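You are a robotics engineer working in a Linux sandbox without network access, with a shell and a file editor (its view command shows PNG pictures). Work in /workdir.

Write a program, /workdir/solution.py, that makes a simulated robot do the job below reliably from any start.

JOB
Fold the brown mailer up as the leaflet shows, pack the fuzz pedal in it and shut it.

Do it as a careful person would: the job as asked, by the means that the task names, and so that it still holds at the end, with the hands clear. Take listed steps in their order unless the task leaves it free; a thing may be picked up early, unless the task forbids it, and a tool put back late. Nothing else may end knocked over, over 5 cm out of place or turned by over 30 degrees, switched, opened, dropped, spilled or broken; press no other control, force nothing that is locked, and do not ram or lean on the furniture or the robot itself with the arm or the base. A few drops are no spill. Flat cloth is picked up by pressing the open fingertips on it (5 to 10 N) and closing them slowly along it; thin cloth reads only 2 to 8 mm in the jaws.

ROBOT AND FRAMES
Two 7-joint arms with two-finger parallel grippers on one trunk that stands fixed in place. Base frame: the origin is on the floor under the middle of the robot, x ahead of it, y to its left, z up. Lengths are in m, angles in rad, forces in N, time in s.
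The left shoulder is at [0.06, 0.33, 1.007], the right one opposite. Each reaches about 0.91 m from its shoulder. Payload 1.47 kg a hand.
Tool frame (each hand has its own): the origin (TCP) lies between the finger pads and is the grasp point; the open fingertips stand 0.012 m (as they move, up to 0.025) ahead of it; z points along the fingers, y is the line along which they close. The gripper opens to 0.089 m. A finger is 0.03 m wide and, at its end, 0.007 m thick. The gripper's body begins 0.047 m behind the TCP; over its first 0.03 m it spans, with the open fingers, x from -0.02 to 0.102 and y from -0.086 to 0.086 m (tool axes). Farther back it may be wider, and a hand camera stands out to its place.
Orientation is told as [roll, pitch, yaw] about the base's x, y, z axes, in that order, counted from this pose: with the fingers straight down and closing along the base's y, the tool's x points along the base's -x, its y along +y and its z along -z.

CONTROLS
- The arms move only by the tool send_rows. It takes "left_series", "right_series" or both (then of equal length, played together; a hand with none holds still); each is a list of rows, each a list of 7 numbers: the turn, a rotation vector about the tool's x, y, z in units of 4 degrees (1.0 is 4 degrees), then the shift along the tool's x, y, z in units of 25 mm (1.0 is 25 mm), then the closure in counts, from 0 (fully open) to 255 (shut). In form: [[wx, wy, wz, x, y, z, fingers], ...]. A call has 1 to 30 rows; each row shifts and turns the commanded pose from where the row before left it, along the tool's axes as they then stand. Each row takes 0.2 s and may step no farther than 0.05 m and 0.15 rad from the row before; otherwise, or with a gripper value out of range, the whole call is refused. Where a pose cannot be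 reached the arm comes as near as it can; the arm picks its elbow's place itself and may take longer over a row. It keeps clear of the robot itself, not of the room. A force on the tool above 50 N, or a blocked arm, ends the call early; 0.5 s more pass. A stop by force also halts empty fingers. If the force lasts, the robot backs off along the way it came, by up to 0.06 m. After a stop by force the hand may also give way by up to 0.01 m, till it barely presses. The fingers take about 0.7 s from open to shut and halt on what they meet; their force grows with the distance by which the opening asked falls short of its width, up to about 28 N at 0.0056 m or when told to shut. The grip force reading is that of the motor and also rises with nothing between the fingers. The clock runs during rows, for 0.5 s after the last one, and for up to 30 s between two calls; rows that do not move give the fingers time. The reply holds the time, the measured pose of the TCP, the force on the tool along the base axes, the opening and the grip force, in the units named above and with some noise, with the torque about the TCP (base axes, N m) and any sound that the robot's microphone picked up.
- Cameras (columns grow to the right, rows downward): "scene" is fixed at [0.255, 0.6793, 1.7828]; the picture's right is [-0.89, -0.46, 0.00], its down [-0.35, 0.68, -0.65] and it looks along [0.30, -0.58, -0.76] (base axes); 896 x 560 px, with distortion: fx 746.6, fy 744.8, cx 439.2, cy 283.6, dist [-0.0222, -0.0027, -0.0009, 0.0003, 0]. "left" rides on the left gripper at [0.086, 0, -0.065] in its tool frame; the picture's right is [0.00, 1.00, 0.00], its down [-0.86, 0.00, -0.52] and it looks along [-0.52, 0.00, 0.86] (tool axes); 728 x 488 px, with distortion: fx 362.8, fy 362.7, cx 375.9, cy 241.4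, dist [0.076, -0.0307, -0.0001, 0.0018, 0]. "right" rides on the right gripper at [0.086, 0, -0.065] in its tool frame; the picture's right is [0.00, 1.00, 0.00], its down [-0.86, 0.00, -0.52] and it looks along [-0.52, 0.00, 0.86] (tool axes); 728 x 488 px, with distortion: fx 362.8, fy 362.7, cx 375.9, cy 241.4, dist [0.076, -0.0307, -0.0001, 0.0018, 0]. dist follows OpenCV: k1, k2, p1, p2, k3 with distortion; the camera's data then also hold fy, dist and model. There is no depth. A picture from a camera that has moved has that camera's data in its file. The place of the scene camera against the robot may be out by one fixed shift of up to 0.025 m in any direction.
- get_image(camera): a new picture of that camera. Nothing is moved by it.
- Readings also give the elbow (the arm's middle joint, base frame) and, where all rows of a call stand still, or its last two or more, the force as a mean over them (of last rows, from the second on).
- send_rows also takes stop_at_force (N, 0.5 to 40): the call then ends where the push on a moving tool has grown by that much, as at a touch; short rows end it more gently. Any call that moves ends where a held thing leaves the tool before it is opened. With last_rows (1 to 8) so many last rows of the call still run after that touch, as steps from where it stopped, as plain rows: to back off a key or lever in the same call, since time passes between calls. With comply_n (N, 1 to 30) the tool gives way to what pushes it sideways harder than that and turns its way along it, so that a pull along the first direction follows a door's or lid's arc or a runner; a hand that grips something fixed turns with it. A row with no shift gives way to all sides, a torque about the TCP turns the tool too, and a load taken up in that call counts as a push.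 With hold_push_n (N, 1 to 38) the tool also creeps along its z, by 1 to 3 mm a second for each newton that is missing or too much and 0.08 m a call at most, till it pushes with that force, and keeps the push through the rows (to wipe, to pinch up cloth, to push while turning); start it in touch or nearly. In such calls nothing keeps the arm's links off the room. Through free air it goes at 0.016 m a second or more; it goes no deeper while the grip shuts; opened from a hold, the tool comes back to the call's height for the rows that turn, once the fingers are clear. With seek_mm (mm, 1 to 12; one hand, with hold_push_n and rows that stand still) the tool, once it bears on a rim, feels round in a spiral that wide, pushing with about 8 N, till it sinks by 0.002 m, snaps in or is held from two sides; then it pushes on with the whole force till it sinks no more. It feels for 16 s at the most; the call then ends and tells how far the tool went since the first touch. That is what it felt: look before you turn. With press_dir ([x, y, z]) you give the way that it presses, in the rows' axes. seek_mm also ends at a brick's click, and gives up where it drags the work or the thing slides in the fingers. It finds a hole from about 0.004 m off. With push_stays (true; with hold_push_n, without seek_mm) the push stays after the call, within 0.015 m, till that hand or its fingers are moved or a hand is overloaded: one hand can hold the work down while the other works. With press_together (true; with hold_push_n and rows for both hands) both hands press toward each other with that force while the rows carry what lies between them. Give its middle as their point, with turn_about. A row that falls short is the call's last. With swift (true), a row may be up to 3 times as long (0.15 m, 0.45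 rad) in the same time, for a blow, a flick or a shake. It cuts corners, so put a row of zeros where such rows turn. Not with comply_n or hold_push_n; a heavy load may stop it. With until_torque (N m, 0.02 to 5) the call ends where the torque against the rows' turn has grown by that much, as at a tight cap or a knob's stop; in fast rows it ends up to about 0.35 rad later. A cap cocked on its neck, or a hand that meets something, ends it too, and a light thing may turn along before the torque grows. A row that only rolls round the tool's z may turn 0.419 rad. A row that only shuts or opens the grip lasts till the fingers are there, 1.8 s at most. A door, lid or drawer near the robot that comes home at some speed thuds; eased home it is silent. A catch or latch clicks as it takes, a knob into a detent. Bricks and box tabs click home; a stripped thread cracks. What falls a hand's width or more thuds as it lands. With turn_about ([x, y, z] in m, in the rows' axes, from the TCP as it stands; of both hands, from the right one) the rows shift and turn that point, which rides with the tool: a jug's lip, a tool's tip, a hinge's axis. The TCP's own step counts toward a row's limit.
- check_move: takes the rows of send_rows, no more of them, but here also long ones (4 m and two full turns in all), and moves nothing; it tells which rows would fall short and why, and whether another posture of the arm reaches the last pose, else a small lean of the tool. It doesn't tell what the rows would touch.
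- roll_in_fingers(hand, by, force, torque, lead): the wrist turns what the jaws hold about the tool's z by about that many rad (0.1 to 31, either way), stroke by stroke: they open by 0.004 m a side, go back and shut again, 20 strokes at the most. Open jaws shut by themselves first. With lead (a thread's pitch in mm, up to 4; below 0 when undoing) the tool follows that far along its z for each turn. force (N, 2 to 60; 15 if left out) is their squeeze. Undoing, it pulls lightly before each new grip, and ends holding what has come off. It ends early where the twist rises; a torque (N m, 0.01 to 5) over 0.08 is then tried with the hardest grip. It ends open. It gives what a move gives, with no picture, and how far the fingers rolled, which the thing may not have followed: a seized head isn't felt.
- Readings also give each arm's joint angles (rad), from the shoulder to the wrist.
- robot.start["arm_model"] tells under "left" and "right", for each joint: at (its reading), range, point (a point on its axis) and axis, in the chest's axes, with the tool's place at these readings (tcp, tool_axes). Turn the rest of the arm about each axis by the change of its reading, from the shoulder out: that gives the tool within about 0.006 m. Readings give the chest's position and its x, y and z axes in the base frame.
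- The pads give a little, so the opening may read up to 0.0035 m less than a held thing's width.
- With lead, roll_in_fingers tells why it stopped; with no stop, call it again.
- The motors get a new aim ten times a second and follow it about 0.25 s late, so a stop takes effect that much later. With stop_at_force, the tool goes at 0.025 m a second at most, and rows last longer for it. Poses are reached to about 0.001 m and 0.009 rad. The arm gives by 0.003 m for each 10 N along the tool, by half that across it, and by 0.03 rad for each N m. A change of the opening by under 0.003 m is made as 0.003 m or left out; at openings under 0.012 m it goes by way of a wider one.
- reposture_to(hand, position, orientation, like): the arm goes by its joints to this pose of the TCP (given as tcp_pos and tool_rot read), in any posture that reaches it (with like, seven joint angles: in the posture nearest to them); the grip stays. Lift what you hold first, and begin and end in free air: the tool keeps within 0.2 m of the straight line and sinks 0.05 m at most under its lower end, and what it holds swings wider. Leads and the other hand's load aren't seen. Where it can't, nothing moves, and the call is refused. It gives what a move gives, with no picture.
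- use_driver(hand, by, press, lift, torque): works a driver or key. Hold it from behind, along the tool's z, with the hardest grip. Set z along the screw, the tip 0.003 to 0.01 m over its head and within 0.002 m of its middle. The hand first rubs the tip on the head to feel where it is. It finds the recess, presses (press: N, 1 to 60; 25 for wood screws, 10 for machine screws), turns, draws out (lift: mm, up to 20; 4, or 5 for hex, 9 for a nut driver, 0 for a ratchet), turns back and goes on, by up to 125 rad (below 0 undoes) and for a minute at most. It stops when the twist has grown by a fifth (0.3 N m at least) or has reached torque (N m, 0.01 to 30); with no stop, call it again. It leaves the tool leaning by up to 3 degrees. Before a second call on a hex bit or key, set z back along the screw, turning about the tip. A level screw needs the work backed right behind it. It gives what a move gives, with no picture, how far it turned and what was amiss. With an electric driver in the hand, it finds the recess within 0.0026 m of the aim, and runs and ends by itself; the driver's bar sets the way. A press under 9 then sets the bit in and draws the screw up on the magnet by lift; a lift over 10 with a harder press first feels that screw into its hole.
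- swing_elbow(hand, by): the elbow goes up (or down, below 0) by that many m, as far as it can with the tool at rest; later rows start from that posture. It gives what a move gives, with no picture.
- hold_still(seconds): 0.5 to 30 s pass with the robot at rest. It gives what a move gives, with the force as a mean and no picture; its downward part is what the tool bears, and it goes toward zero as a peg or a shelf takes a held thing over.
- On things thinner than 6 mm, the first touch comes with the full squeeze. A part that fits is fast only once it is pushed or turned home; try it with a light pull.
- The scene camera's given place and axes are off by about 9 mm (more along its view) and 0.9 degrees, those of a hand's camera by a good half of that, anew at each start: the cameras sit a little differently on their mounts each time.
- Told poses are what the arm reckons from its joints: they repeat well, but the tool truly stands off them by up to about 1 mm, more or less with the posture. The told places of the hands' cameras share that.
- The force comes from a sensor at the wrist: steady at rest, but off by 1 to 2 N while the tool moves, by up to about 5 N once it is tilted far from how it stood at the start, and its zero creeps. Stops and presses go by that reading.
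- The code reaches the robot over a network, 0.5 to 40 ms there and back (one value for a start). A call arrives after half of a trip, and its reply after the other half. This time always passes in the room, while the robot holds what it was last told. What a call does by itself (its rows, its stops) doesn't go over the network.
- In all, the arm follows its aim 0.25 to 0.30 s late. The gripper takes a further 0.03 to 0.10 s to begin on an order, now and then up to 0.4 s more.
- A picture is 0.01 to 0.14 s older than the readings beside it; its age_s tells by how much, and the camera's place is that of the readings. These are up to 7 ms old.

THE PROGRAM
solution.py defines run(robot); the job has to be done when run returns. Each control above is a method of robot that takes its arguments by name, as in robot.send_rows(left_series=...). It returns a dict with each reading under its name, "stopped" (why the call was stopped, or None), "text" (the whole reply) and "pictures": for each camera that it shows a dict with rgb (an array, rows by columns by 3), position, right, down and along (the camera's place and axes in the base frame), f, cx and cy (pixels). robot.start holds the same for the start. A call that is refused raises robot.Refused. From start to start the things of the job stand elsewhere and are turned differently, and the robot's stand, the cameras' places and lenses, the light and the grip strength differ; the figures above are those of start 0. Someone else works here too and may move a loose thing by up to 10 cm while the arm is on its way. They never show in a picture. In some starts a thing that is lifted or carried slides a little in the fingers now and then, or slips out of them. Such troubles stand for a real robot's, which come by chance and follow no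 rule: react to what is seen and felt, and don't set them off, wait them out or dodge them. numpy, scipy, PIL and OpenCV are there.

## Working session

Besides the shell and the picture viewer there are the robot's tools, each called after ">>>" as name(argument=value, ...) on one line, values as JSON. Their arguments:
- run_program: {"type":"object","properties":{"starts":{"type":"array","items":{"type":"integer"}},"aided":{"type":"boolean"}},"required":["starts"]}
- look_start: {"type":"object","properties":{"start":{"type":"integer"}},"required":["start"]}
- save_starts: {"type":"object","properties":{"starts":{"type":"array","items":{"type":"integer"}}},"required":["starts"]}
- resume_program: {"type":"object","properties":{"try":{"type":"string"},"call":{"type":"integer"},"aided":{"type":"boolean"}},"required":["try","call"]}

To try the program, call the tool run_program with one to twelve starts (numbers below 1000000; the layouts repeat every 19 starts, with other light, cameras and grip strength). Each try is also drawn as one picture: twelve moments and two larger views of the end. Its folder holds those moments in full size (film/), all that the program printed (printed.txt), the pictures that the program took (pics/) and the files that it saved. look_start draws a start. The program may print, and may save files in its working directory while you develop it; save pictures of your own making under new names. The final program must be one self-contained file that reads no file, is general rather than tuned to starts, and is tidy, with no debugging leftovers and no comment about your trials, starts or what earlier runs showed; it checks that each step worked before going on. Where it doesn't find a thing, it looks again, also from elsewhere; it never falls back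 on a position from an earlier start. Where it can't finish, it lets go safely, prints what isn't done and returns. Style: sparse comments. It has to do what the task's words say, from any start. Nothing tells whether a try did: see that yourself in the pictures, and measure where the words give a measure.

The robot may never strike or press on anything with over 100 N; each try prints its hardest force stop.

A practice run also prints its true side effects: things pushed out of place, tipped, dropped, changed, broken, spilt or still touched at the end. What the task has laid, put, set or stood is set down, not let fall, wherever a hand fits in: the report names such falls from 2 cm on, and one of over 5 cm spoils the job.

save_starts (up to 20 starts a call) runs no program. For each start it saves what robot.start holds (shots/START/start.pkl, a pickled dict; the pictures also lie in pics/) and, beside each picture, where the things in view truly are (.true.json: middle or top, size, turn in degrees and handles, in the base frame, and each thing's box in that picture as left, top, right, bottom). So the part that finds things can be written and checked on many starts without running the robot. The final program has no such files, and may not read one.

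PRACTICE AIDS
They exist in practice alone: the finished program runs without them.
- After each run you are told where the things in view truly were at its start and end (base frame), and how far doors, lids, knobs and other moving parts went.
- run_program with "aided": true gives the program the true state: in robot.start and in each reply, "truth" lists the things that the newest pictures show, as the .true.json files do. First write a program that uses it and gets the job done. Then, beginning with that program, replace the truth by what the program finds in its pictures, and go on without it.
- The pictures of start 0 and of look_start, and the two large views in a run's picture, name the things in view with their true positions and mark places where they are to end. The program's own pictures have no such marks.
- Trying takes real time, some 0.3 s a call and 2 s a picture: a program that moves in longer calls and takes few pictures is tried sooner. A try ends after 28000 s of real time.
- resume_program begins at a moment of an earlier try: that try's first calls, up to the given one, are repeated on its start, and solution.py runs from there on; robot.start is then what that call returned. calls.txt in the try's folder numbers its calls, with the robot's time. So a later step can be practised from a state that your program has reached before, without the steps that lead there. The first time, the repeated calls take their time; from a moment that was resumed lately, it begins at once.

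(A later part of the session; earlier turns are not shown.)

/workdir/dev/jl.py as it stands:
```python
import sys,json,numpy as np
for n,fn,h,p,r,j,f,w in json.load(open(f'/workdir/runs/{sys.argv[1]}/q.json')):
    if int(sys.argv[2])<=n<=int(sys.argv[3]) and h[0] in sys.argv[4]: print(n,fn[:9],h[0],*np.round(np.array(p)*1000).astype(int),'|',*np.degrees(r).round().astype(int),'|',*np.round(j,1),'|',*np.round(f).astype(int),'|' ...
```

```bash
cd /workdir; python dev/jl.py 040_start17 241 258 lr | awk -F'|' '{print $1,"|",$4,"|",$5}'; python dev/jl.py 040_start0 200 206 r | awk -F'|' '{print $1,"|",$4,"|",$5}'; python - <<'E'
import pickle
for s in (0,17,4):
    print([(l['n'],round(l['truth']['back']),round(l['after']['back'])) for l in pickle.load(open(f'/workdir/runs/040_start{s}/looks.pkl','rb')) if l['truth']['back']>50][:14])
E
```

```text
241 roll l 441 272 804  |  1 0 -1  |  0
242 roll l 442 244 763  |  2 0 -1  |  0
243 roll r 399 -44 787  |  0 0 0  |  3
244 roll l 442 203 760  |  1 1 -1  |  0
245 roll r 400 -34 779  |  0 -1 1  |  3
246 roll l 442 156 831  |  1 1 -1  |  0
247 roll r 399 -34 779  |  0 0 2  |  3
248 roll l 442 89 853  |  1 1 0  |  0
249 roll l 434 52 841  |  1 1 1  |  0
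250 roll l 434 78 839  |  1 0 1  |  50
251 roll l 434 73 787  |  0 -1 1  |  48
252 roll l 435 79 778  |  1 -1 7  |  9
253 roll l 434 80 775  |  0 0 0  |  25
254 roll l 435 81 826  |  1 0 -1  |  25
255 roll l 440 86 824  |  1 0 0  |  0
256 roll l 441 84 815  |  -3 5 21  |  0
257 roll l 436 97 841  |  0 1 -1  |  0
258 roll l 452 207 924  |  0 1 1  |  0
200 roll r 441 -59 786  |  0 0 2  |  47
201 roll r 442 -65 776  |  1 0 6  |  9
202 roll r 440 -66 774  |  0 0 0  |  25
203 roll r 440 -66 824  |  0 0 0  |  25
204 roll r 447 -71 824  |  0 0 0  |  0
205 roll r 447 -70 812  |  -6 -6 24  |  0
206 roll r 444 -81 840  |  0 0 0  |  0
[(114, 68, 71), (119, 68, 71), (131, 65, 67), (150, 61, 62), (158, 61, 62), (167, 61, 63), (188, 61, 61), (211, 61, 61), (219, 61, 62), (228, 61, 62), (252, 61, 61), (264, 74, 84), (275, 75, 88), (287, 54, 77)]
[(123, 69, 71), (128, 69, 71), (140, 66, 68), (159, 63, 64), (167, 63, 63), (176, 63, 64), (199, 62, 63), (222, 62, 63), (230, 62, 63), (238, 62, 64), (262, 62, 62), (274, 89, 98), (286, 89, 88), (336, 89, 89)]
[(148, 68, 68), (153, 68, 68), (165, 65, 65), (184, 62, 63), (192, 62, 62), (201, 62, 62), (222, 60, 59), (247, 60, 58), (255, 60, 59), (263, 60, 59), (286, 60, 60), (291, 60, 59), (299, 60, 59), (322, 60, 62)]
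```

```bash
cd /workdir && ls && cat mk.sh && wc -l src/*.py dev/*.py
```

```text
__pycache__
dbg
dev
mk.sh
pics
runs
shots
solution.py
src
src_036
start0
#!/bin/bash
cd /workdir/src; for n in "$@"; do cat $n.py; done > ../solution.py; python -m py_compile ../solution.py && wc -l ../solution.py
   252 src/a_base.py
   169 src/b_see.py
   134 src/c_eyes.py
   697 src/d_job.py
    30 src/x_aid.py
    88 src/y_log.py
     5 src/z1.py
    13 src/z2.py
     5 src/z3.py
    32 src/z4.py
     1 src/z5.py
     1 src/z6.py
    21 src/z7.py
    19 src/z8.py
    37 dev/aid.py
    95 dev/core.py
     9 dev/dbg.py
    31 dev/e1.py
    15 dev/e10.py
    24 dev/e11.py
    18 dev/e12.py
    27 dev/e2.py
    17 dev/e3.py
    29 dev/e4.py
    23 dev/e5.py
    35 dev/e6.py
    28 dev/e7.py
    29 dev/e8.py
    22 dev/e9.py
     3 dev/jl.py
    11 dev/jq.py
    17 dev/k1.py
    31 dev/kin.py
     9 dev/lg.py
   159 dev/mj.py
    40 dev/p1.py
    34 dev/prim.py
    28 dev/prim2.py
     4 dev/t1.py
     5 dev/t2.py
     7 dev/t3.py
    43 dev/t4.py
    19 dev/top.py
    18 dev/v0.py
     8 dev/v1.py
    22 dev/v2.py
    10 dev/v3.py
    14 dev/v4.py
    10 dev/v5.py
     9 dev/v6.py
    16 dev/v7.py
    19 dev/vis.py
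  2442 total
```

```bash
cd /workdir && cat src/a_base.py
```

```text
import re

import cv2
import numpy as np
from scipy.optimize import least_squares
from scipy.spatial import cKDTree
from scipy.spatial.transform import Rotation

X, Y, Z = np.eye(3)
DOWN = np.diag([-1.0, 1.0, -1.0])
LEFT, RIGHT = -1, 1
HAND = {LEFT: 'left', RIGHT: 'right'}
OPEN = 88.9
EASY_POSTURE = (1.1, -0.5, -0.8, 2.1, -0.35, 1.37)


class Trouble(Exception):
    pass


def vec(*a):
    return np.array(a, float)


def norm(v):
    return float(np.linalg.norm(v))


def unit(v):
    return np.asarray(v, float) / norm(v)


def sin(a):
    return np.sin(np.radians(a))


def cos(a):
    return np.cos(np.radians(a))


def wrap(a):
    return (a + 180) % 360 - 180


def spin(v):
    a = norm(v) + 1e-12
    K = np.array([[0, -v[2], v[1]], [v[2], 0, -v[0]], [-v[1], v[0], 0]]) / a
    return np.eye(3) + np.sin(a) * K + (1 - np.cos(a)) * K @ K


def turn(axis, a):
    return spin(np.asarray(axis, float) * np.radians(a))


def rotvec(R):
    return Rotation.from_matrix(R).as_rotvec()


def axes(z, x):
    z = unit(z)
    x = unit(x - z * (x @ z))
    return np.column_stack([x, np.cross(z, x), z])


def lean(du, dv, camera):
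    """Tool axes for a hand that leans by du, dv degrees from upright, its camera on the given side."""
    return axes(-vec(sin(du) / cos(du), sin(dv) / cos(dv), 1), camera)


def upright(R):
    k = np.cross(R[:, 2], -Z)
    return spin(k / (norm(k) + 1e-12) * np.arccos(np.clip(-R[2, 2], -1, 1))) @ R


def ahead(width):
    """How far the fingertips stand ahead of the TCP at this opening, in mm."""
    return np.sqrt(55.0 ** 2 - (width / 2 - 9.0) ** 2) - 29.74


def backed(pose, mm):
    return pose[0] - pose[1][:, 2] * mm / 1000, pose[1], pose[2]


def raised(pose, mm):
    return pose[0] + Z * mm / 1000, pose[1], pose[2]


def plane(xs, ys, z):
    return np.stack(np.broadcast_arrays(xs[:, None], ys[None], z), -1)


class Frame:
    """A frame in the base frame. Places in it are in mm."""

    def __init__(self, origin, R):
        self.origin, self.R = np.asarray(origin, float), R

    @property
    def yaw(self):
        return float(np.degrees(np.arctan2(self.R[1, 0], self.R[0, 0])))

    def at(self, p):
        return self.origin + np.asarray(p, float) @ self.R.T / 1000

    def local(self, p):
        return (np.asarray(p, float) - self.origin) @ self.R * 1000

    def moved(self, shift, R=np.eye(3), about=(0, 0, 0)):
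        return Frame(self.at(np.add(shift, about) - R @ about), self.R @ R)

    def toward(self, other, share):
        return Frame(self.origin + share * (other.origin - self.origin), self.R @ turn(Z, share * wrap(other.yaw - self.yaw)))

    def tool(self, tip, R, width=0):
        R = self.R @ R
        return self.at(tip) - R[:, 2] * ahead(width) / 1000, R, width


class Arm:
    def __init__(self, model, chest):
        self.at, self.range = np.array(model['at']), np.array(model['range'])
        self.point = np.array(model['point']) + chest
        self.axis = np.array([unit(a) for a in model['axis']])
        self.tcp = np.array(model['tcp']) + chest
        self.R = Rotation.from_matrix(np.array(model['tool_axes']).T).as_matrix()

    def forward(self, q):
        R, t, points, dirs = np.eye(3), np.zeros(3), [], []
        for axis, point, angle in zip(self.axis, self.point, q - self.at):
            points.append(R @ point + t)
            dirs.append(R @ axis)
            step = spin(axis * angle)
            t, R = t + R @ (point - step @ point), R @ step
        return R @ self.tcp + t, R @ self.R, np.array(points), np.array(dirs)

    def follow(self, q, pose):
        """Joint angles near q for the pose. The last joint may pass its limits."""
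        q = np.array(q, float)
        for _ in range(10):
            p, R, points, dirs = self.forward(q)
            error = np.r_[pose[0] - p, 0.3 * rotvec(pose[1] @ R.T)]
            if np.abs(error).max() < 1e-4:
                break
            J = np.vstack([np.cross(dirs, p - points).T, 0.3 * dirs.T])
            step = J.T @ np.linalg.solve(J @ J.T + 1e-4 * np.eye(6), error)
            q += step * min(1, 0.3 / np.abs(step).max())
            q[:6] = np.clip(q[:6], self.range[:6, 0], self.range[:6, 1])
        return q


class Bot:
    """Moves the hands through poses (TCP, tool axes, opening in mm)."""

    def __init__(self, robot):
        self.robot, self.state = robot, robot.start
        chest = np.array(self.state['chest position'])
        self.arm = {s: Arm(self.state['arm_model'][h], chest) for s, h in HAND.items()}
        self.aim = {s: self.pose(s) for s in HAND}
        self.clicks = 0

    def read(self, side, name):
        return np.array(self.state[f'{HAND[side]}_{name}'])

    def width(self, side):
        return 1000 * float(self.read(side, 'grip_width'))

    def pose(self, side):
        R = Rotation.from_euler('xyz', self.read(side, 'tool_rot')).as_matrix() @ DOWN
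        return self.read(side, 'tcp_pos'), R, self.width(side)

    def tip(self, side):
        p, R, width = self.pose(side)
        return p + R[:, 2] * ahead(width) / 1000

    def path(self, side, way, speed=0.2, rate=0.65):
        path = [self.aim[side]]
        for p, R, width in way:
            p0, R0, width0 = path[-1]
            rv = rotvec(R0.T @ R)
            n = int(max(norm(p - p0) / speed, norm(rv) / rate) / 0.2 - 1e-6) + 1
            path += [(p0 + (p - p0) * t, R0 @ spin(rv * t), width0 + (width - width0) * t)
                     for t in np.arange(1, n + 1) / n]
        return path[1:]

    def rows(self, side, path):
        rows = []
        for (p0, R0, _), (p, R, width) in zip([self.aim[side]] + path, path):
            rows.append(np.r_[np.degrees(rotvec(R0.T @ R)) / 4, (p - p0) @ R0 / 0.025,
                              np.clip(255 * (1 - width / OPEN), 0, 255)].tolist())
        return {HAND[side] + '_series': rows}

    def move(self, side, *way, speed=0.2, rate=0.65, rest=0, touch=None, carrying=False):
        """Returns whether a touch, if one was asked for, ended the move."""
        path = self.path(side, way, speed, rate)
        path += path[-1:] * rest
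        while path:
            part, options = path[:30], {'stop_at_force': touch} if touch else {}
            self.state = self.robot.send_rows(**self.rows(side, part), **options)
            self.clicks += 'click' in self.state['text']
            stopped = self.state['stopped'] or ('out of reach' if 'short by' in self.state['text'] else '')
            if not stopped:
                self.aim[side], path = part[-1], path[30:]
                continue
            row = re.search(r'in row (\d+)', stopped)
            done = int(row[1]) if row else len(part)
            self.aim[side] = (*self.pose(side)[:2], part[done - 1][2])
            if 'left the tool' in stopped and not carrying:
                path = self.path(side, path[done:] or part[-1:], 0.24, 0.74)
            elif touch and 'as much as was asked' in stopped:
                return True
            else:
                raise Trouble(f'the {HAND[side]} hand was stopped: {stopped}')
        return False

    def grip(self, side, width):
        p, R, now = self.aim[side]
        self.move(side, (p, R, width), rest=2 + int(abs(width - now) / 25))

    def reposture(self, side, position, turned):
        """Goes there in an easy posture, fingers down, the camera turned inward and round by so many degrees."""
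        self.state = self.robot.reposture_to(
            hand=HAND[side], position=list(position), orientation=[0, 0, float(np.radians(wrap(-side * turned)))],
            like=[*EASY_POSTURE, float(np.radians(turned - 155))])
        self.aim[side] = (*self.pose(side)[:2], self.aim[side][2])

    def possible(self, side, way):
        return 'short' not in self.robot.check_move(**self.rows(side, way[:30]))['text']

    def round_way(self, side, goal, then=()):
        """Waypoints to the goal, turning the way that leaves the wrist room for the poses to follow; or None."""
        p0, R0, _ = self.aim[side]
        p, R, width = goal
        quat = Rotation.from_matrix(R @ R0.T).as_quat()
        twist = wrap(np.degrees(2 * np.arctan2(quat[2], quat[3])))
        ways = []
        for a in (twist, twist - np.copysign(360, twist)):
            n = int(abs(a) / 25) + 2
            tilt = rotvec(R0.T @ turn(Z, -a) @ R)
            way = [(p0 + (p - p0) * t, turn(Z, a * t) @ R0 @ spin(tilt * t), width) for t in np.arange(1, n + 1) / n]
            q, rolls = self.read(side, 'joint angles'), []
            for pose in way + list(then):
                q = self.arm[side].follow(q, pose)
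                rolls.append(abs(q[6]))
            ways.append((max(2.9, *rolls[n - 1:]), way))
        ways = [way for _, way in sorted(ways, key=lambda w: w[0])]
        return next((way for way in ways if self.possible(side, way + list(then))), None)

    def travel(self, side, goal, *way, then=(), rest=0):
        first = self.round_way(side, goal, [*way, *then])
        if not first:
            raise Trouble(f'the {HAND[side]} hand has no way to its work')
        self.move(side, *first, *way, rest=rest)
```

```bash
cd /workdir && sed -n 1,360p src/d_job.py
```

```text
FINGER = np.array([(x, s * np.interp(d, [0, 2, 9, 12], [4.5, 6, 6, 12]), -d)
                   for d in range(46) for x in (-15, 15) for s in (-1, 1)])


def behind(hinge, out, up, length, angle, R, lap):
    """Place of the shut fingertips where they bear on the back of a flap that stands at this angle."""
    along, back = out * cos(angle) + up * sin(angle), out * sin(angle) - up * cos(angle)
    z, finger = R[:, 2], FINGER @ R.T
    if z @ back > 0:
        away = unit(np.cross(np.cross(along, back), z))
        away *= np.sign(away @ (back + along))
        return hinge + length * along + lap * z + 1.5 * back - away * (finger[FINGER[:, 2] == -round(lap)] @ away).min()
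    over = finger @ along <= lap
    return hinge + (length - lap) * along + back * (1.5 - (finger[over] @ back).min())


def upward(angle):
    """Direction of the lid, or of its tuck flap, at this angle forward from upright."""
    return vec(0, -sin(angle), cos(angle))


LID_HINGE = vec(0, 44, 56.5)
GRIP_SLIDING, GRIP_TURNING = 0.83, 0.52


class Work:
    """The looks and moves that the steps of the job share."""

    def __init__(self, robot):
        self.bot, self.eyes = Bot(robot), Eyes(robot)
        self.troubles = Trouble, robot.Refused
        self.fold = self.eyes.state
        self.pinned = self.holder = self.carrier = None
        self.held, self.wall, self.packed = None, 0, False

    @property
    def box(self):
        return frame_of(self.eyes.state)

    def place(self, x, y, yaw=-90):
        return Frame((x, y, self.box.origin[2]), turn(Z, yaw))

    @property
    def middle(self):
        return (self.eyes.mat[0][1] + self.eyes.mat[1][1]) / 2

    @property
    def edge_place(self):
        """Where the front wall overhangs the table, so that a finger gets under it."""
        return self.place(self.eyes.edge + 0.075, np.clip(0.02, self.middle - 0.12, self.middle + 0.015))

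    @property
    def inner_place(self):
        return self.place(max(0.44, self.eyes.edge + 0.1), np.clip(0.02, self.middle - 0.05, self.middle + 0.015))

    def home(self, side, turned=180):
        p, R, width = self.bot.aim[side]
        if p[2] < 1.0:
            self.bot.move(side, (vec(*p[:2], 1.0), R, width), rest=1)
        self.bot.reposture(side, (0.43, -0.36 * side, 1.05), turned)

    def shot(self, side, pose):
        """A picture from this pose, in a list that is empty if the hand can't get there."""
        way = self.bot.round_way(side, pose)
        if not way:
            return []
        self.bot.move(side, *way, rest=2)
        return [self.eyes.shoot(side)]

    def survey(self):
        eyes = self.eyes
        for x, y in ((0.38, 0.08), (0.42, 0.2), (0.42, -0.05), (0.48, 0.08)):
            for side in (LEFT, RIGHT) if y > 0 else (RIGHT, LEFT):
                self.bot.reposture(side, (x, y - 0.16 * side, 1.15), 0)
                self.bot.grip(side, OPEN)
            shots = [eyes.shoot(side) for side in HAND]
            if eyes.find_mailer(shots, radius=0.3) and eyes.find_mat(shots) and eyes.find_pedal(shots):
                return
        raise Trouble("the mailer, the pedal or the table's edge is not to be seen")

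    def overlook(self, side):
        """Looks at the flat blank from high up, and at the pedal if that is in view."""
        R, shots = upright(self.bot.aim[side][1]), []
        for shift in (0, 0.08, -0.08):
            centre = self.box.at((0, 30, 0)) + shift * Y
            shots += self.shot(side, (vec(min(centre[0], 0.5), centre[1], centre[2] + 0.32) + 0.07 * R[:, 0], R, OPEN))
            if shots and self.eyes.find_mailer(shots):
                self.eyes.find_pedal(shots)
                return
        raise Trouble('the blank is not to be seen')

    def see(self, side, doubt=None):
        """Looks at the mailer from two places, and from higher up if those don't do."""
        if upright(self.bot.aim[side][1])[:, 0] @ self.box.R[:, 1] < -0.9:
            camera, tips = -Y, [(50, 0, 235), (150, -10, 235), (130, -20, 310), (40, 10, 310)]
        else:
            camera, tips = side * X, [(70, 70, 235), (90, -40, 235), (110, -20, 310), (90, 80, 310)]
        box, shots, found = self.box, [], False
        for u, v, z in tips:
            shots += self.shot(side, box.tool((u * side, v, z), lean(0, 0, camera), 70))
            found = len(shots) > 1 and self.eyes.find_mailer(shots, doubt or {})
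            if found:
                break
        self.bot.move(side, self.parked(side, *self.bot.aim[side][1:]))
        if not found:
            raise Trouble('the mailer is not to be seen')
        return shots

    def parked(self, side, R, width=0):
        return self.box.at((200 * side, 10, 195)), upright(R), width

    def reach(self, side, pose, back=50, via=(), then=()):
        self.bot.travel(side, self.parked(side, *pose[1:]), *via, backed(pose, back), then=[pose, *then])
        if back and self.bot.move(side, pose, speed=0.025, touch=8):
            raise Trouble(f'something is in the way of the {HAND[side]} hand')

    def withdraw(self, side, back=50, via=()):
        pose = backed(self.bot.aim[side], back)
        self.bot.move(side, pose, speed=0.1)
        self.bot.move(side, *via, self.parked(side, pose[1], pose[2]))

    def press(self, side, u, v, R, deep=8):
        z = 3 - (FINGER @ R.T)[:, 2].min()
        self.bot.move(side, self.box.tool((u, v, z + 12), R), speed=0.1)
        self.bot.move(side, self.box.tool((u, v, z - deep), R), speed=0.04, rest=2)

    def let_up(self, side):
        self.bot.move(side, raised(self.bot.aim[side], 25), speed=0.06)
        self.withdraw(side, 70)

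    def pin(self, u, v, R):
        """The left hand presses the blank on the table there."""
        if self.pinned != (u, v):
            self.release()
            self.reach(LEFT, self.box.tool((u, v, 60), R), back=0)
            self.pinned = u, v
            self.press(LEFT, u, v, R)

    def wall_pose(self, side, width=0, box=None):
        height = 41 if self.packed else 28
        tip = vec(30 * side, -44 - height * cos(self.wall), 1.5 + height * sin(self.wall))
        return (box or self.held).tool(tip, turn(X, 90 - self.wall) @ lean(25 * side, 0, side * X), width)

    def hold(self, side):
        """The hand on this side takes the box by its front wall, and draws it to its place on the mat."""
        if self.holder:
            self.release()
        self.see(side)
        self.held, self.wall = self.box, self.fold['front']
        self.reach(side, self.wall_pose(side, 16 if self.packed else 34), back=70)
        self.bot.move(side, self.wall_pose(side), speed=0.02, rest=4)
        if not 0.8 < self.bot.width(side) < 5:
            raise Trouble('the front wall is not in the fingers')
        self.release()
        self.holder, goal = side, self.inner_place
        if norm(goal.origin - self.held.origin) > 0.012 or abs(wrap(goal.yaw - self.held.yaw)) > 4:
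            self.held = goal
            self.bot.move(side, self.wall_pose(side), speed=0.06, rate=0.3)
            self.fold.update(x=goal.origin[0], y=goal.origin[1], yaw=goal.yaw)

    def begin(self, side):
        """The other hand holds the box, and this one has a look at it."""
        if self.holder != -side:
            self.hold(-side)
            self.see(side)

    def release(self):
        pinned, holder, self.pinned, self.holder = self.pinned, self.holder, None, None
        if pinned:
            self.let_up(LEFT)
        if holder:
            self.bot.grip(holder, 12 if self.packed else 24)
            self.withdraw(holder, 70)

    def let_go(self):
        """Gets both hands free and clear, whatever they were doing."""
        for side in sorted(HAND, key=lambda s: s == (self.holder or self.pinned and LEFT)):
            try:
                self.bot.aim[side] = (*self.bot.pose(side)[:2], self.bot.aim[side][2])
                if side == self.carrier and self.bot.width(side) > 15:
                    self.bot.move(side, raised(self.bot.aim[side], -100), speed=0.02, touch=3)
                if 0.8 < self.bot.width(side) < 48:
                    self.bot.grip(side, self.bot.width(side) + 12)
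                if self.box.local(self.bot.tip(side))[2] < 160:
                    self.withdraw(side, 70)
                self.home(side)
            except self.troubles as trouble:
                print('While letting go:', trouble)
        self.pinned = self.holder = self.carrier = None


class Pedal(Work):
    """Picks the pedal up and sets it down."""

    def in_box(self, point):
        return self.fold['front'] > 80 and (np.abs(self.box.local(point)[:2]) < (70, 44)).all()

    def seek_pedal(self, side):
        (front, _), (back, _) = self.eyes.mat
        self.home(side, 0)
        for y in (self.eyes.pedal.origin[1], self.middle - 0.1, self.middle + 0.1):
            if self.eyes.find_pedal(self.shot(side, (vec(0.65 * front + 0.35 * back, y, 1.1), DOWN, OPEN))):
                return
        raise Trouble('the pedal is not to be seen')

    def grasp(self, side, pedal, pitch, roll=0, width=43):
        """The hand on the pedal, its camera at the far end, leaning toward the shoulder by these angles."""
        out = pedal.origin - (0.06, -0.33 * side, 0)
        if pedal.R[:, 0] @ turn(Z, -20 * side * (not pitch)) @ out < 0:
            pedal = pedal.moved((0, 0, 0), turn(Z, 180))
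        R = turn(X, np.copysign(roll, out @ pedal.R[:, 1])) @ lean(-pitch, 0, X)
        return pedal.tool((0, 0, max(9, 2 + 15 * sin(pitch) + (width / 2 + 4) * sin(roll))), R, width)

    def pick(self, side, spot=None):
        """Lifts the pedal, as upright as the hand can reach it and the spot. Gives the hand's pitch and roll."""
        bot = self.bot
        for _ in range(5):
            pedal = self.eyes.pedal
            width = 56 if self.in_box(pedal.origin) else 76
            for pitch, roll in ((0, 0), (14, 0), (28, 0), (0, 10), (20, 10), (32, 12), (0, 18), (20, 18)):
                grasp = self.grasp(side, pedal, pitch, roll, width)
                way = bot.round_way(side, backed(grasp, 170), [grasp] + ([self.grasp(side, spot, pitch)] if spot else []))
                if way:
                    break
            else:
                raise Trouble('the pedal is out of reach')
            bot.move(side, *way, backed(grasp, 110), rest=2)
            if not self.eyes.find_pedal([self.eyes.shoot(side)]):
                self.seek_pedal(side)
            elif norm(self.eyes.pedal.origin - pedal.origin) < 0.015 and abs(wrap(2 * (self.eyes.pedal.yaw - pedal.yaw))) < 16:
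                break
            else:
                bot.move(side, backed(grasp, 170))
        else:
            raise Trouble("the pedal doesn't stay in its place")
        seen = self.grasp(side, self.eyes.pedal, pitch, roll, width)
        grasp = seen if seen[1][:, 0] @ grasp[1][:, 0] > 0 else (seen[0], *grasp[1:])
        bot.move(side, backed(grasp, 35), speed=0.08)
        if bot.move(side, grasp, speed=0.025, touch=5):
            raise Trouble('a finger has landed on something beside the pedal')
        narrow = raised(grasp, -(width - 46) / 2 * sin(roll))[0] - grasp[1][:, 2] * (ahead(46) - ahead(width)) / 1000
        bot.move(side, (narrow, grasp[1], 46), speed=0.01, rest=1)
        self.carrier = side
        bot.grip(side, 0)
        self.carry(side, raised(bot.aim[side], 15), speed=0.04)
        return pitch, roll

    def carry(self, side, *way, **how):
        touched = self.bot.move(side, *[(p, R, 0) for p, R, _ in way], carrying=True, **{'speed': 0.1, **how})
        if not 16 < self.bot.width(side) < 47:
            raise Trouble('the pedal is not in the fingers')
        return touched

    def set_down(self, side, pose):
        self.carry(side, raised(pose, 12), speed=0.06)
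        self.carry(side, raised(pose, -8), speed=0.01, touch=3)
        self.bot.grip(side, self.bot.width(side) + 10)
        self.carrier = None
        self.bot.move(side, backed(self.bot.aim[side], 110), speed=0.08, rest=2)

    def move_pedal(self, side, spot, pitch):
        pose = self.grasp(side, spot, pitch)
        self.carry(side, raised(pose, 15))
        self.set_down(side, pose)
        self.eyes.pedal = spot
        self.eyes.find_pedal([self.eyes.shoot(side)])
        self.bot.move(side, backed(self.bot.aim[side], 70))


class Job(Pedal):
    def route(self):
        """The places through which the blank is slid. Wide turns are made at the middle of the mat's front."""
        box, goal = self.box, self.edge_place
        angle = wrap(goal.yaw - box.yaw)
        if abs(angle) < 40:
            return [goal]
        yaws = box.yaw + np.linspace(0, angle - np.copysign(15, angle), int(abs(angle) / 60) + 2)
        stops = [self.place(self.eyes.edge + 0.125, self.middle + 0.03, yaw).moved((0, -31, 0)) for yaw in yaws]
        return stops[norm(stops[0].origin - box.origin) < 0.045:] + [goal]

    def room(self):
        """Tells for a place of the pedal how many mm it has to spare beside the blank's way and the hands."""
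        blank = np.concatenate([t * rims[0] + (1 - t) * rims[0].mean(0) for *_, rims in PANELS.values() for t in (1, 0.5)])
        stops = [self.box, *self.route()]
        taken = [a.toward(b, t).at(1.05 * blank) for a, b in zip(stops, stops[1:]) for t in np.linspace(0.2, 1, 9)]
        for u, v in ((330, 100), (150, 140)):
            taken.append(self.inner_place.at(plane(np.arange(-u, u + 1, 10), np.arange(-100, v + 1, 10), 0).reshape(-1, 3)))
        now, later = cKDTree(self.box.at(blank)), cKDTree(np.concatenate(taken))

        def spare(pedal):
            rim = pedal.at(PEDAL[:len(PEDAL) // 2:2])
            return min(1000 * now.query(rim)[0].min() - 5, 1000 * later.query(rim)[0].min() - 12)
        return spare

    def clear_way(self, spare):
        (_, right), (back, left) = self.eyes.mat
        side = RIGHT if self.eyes.pedal.origin[1] < self.middle + 0.05 else LEFT

        def merit(spot):
            out = (spot.origin - (0.06, -0.33 * side, 0))[:2]
            return min(spare(spot), 25) - 1000 * max(0, norm(out - 0.1 * spot.R[:2, 0]) - 0.67) - 100 * max(0.66, norm(out))

        spots = [self.place(x, y, yaw) for x in np.arange(back - 0.04, back - 0.2, -0.015)
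                 for y in np.arange(right + 0.03, left - 0.025, 0.015) for yaw in (-60, -30, 0, 30, 60)]
        spot = max(spots, key=merit)
        self.home(-side)
        self.home(side)
        self.move_pedal(side, spot, self.pick(side, spot)[0])
        self.overlook(side)

    def slide(self, goal):
        """One stroke with the open fingertips. They slip on the card, so they go farther than it is to go.
        It only turns with them while it slides, so a short stroke is drawn out by small circles."""
        bot, box = self.bot, self.box
        shift, angle = box.local(goal.origin) * (1, 1, 0), wrap(goal.yaw - box.yaw)
        part = min(1, 150 / (norm(shift) + 1), 66 / (abs(angle) + 0.1))
        shift, angle = shift * part, angle * part
        spot = vec(0, 25, 0) - 0.3 * shift * (1, 0.8, 0)
        spot[1] = max(spot[1], 10)
        shift = shift + turn(Z, angle) @ spot - spot
        side = LEFT if box.at(spot + shift / 2)[1] > 0.02 else RIGHT
        table = self.place(*box.at(spot)[:2])
        end, twist = table.local(box.at(spot + shift / GRIP_SLIDING)), angle / GRIP_TURNING
        circles = max(0, round(abs(twist) / 30 - norm(end) / 100 + 0.3))

        def pose(t, z):
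            circling = turn(Z, np.sign(twist) * 360 * circles * t) @ X * 15 * (circles and 0 < t < 1)
            return table.tool(end * t + circling + z * Z, turn(Z, twist * (t - 0.5)) @ lean(0, 0, Y), OPEN)

        if abs(bot.aim[-side][0][1]) < 0.33:
            self.home(-side)
        bot.travel(side, pose(0, 150), pose(0, 18), then=[pose(0.5, 0), pose(1, 0)])
        touched = bot.move(side, pose(0, -12), speed=0.01, touch=4)
        card = table.local(bot.tip(side))[2]
        if not touched or card > 14:
            raise Trouble('the fingertips have not met the blank')
        self.eyes.state['z'] += (card - 3) / 1000
        bot.move(side, pose(0, card - 4.5), speed=0.02, rest=1)
        bot.move(side, *[pose(t, card - 4.5) for t in np.linspace(0, 1, 8 * circles + 3)[1:]], speed=0.08, rest=1)
        bot.move(side, pose(1, card + 12), speed=0.04)
        bot.move(side, pose(1, 150))
        self.overlook(side)

    def in_place(self, slack=1):
        miss, angle = self.edge_place.local(self.box.origin), wrap(self.edge_place.yaw - self.box.yaw)
        return abs(miss[0]) < 15 * slack and abs(miss[1]) < 5 * slack and abs(angle) < 4 * slack

    def square_up(self, slack):
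        for _ in range(14):
            spare = self.room()
            if spare(self.eyes.pedal) < 0 and not self.in_place(2):
                self.clear_way(spare)
            elif self.in_place(slack):
                return
            else:
                self.slide(self.route()[0])
        raise Trouble("the blank won't come to the table's edge")
```

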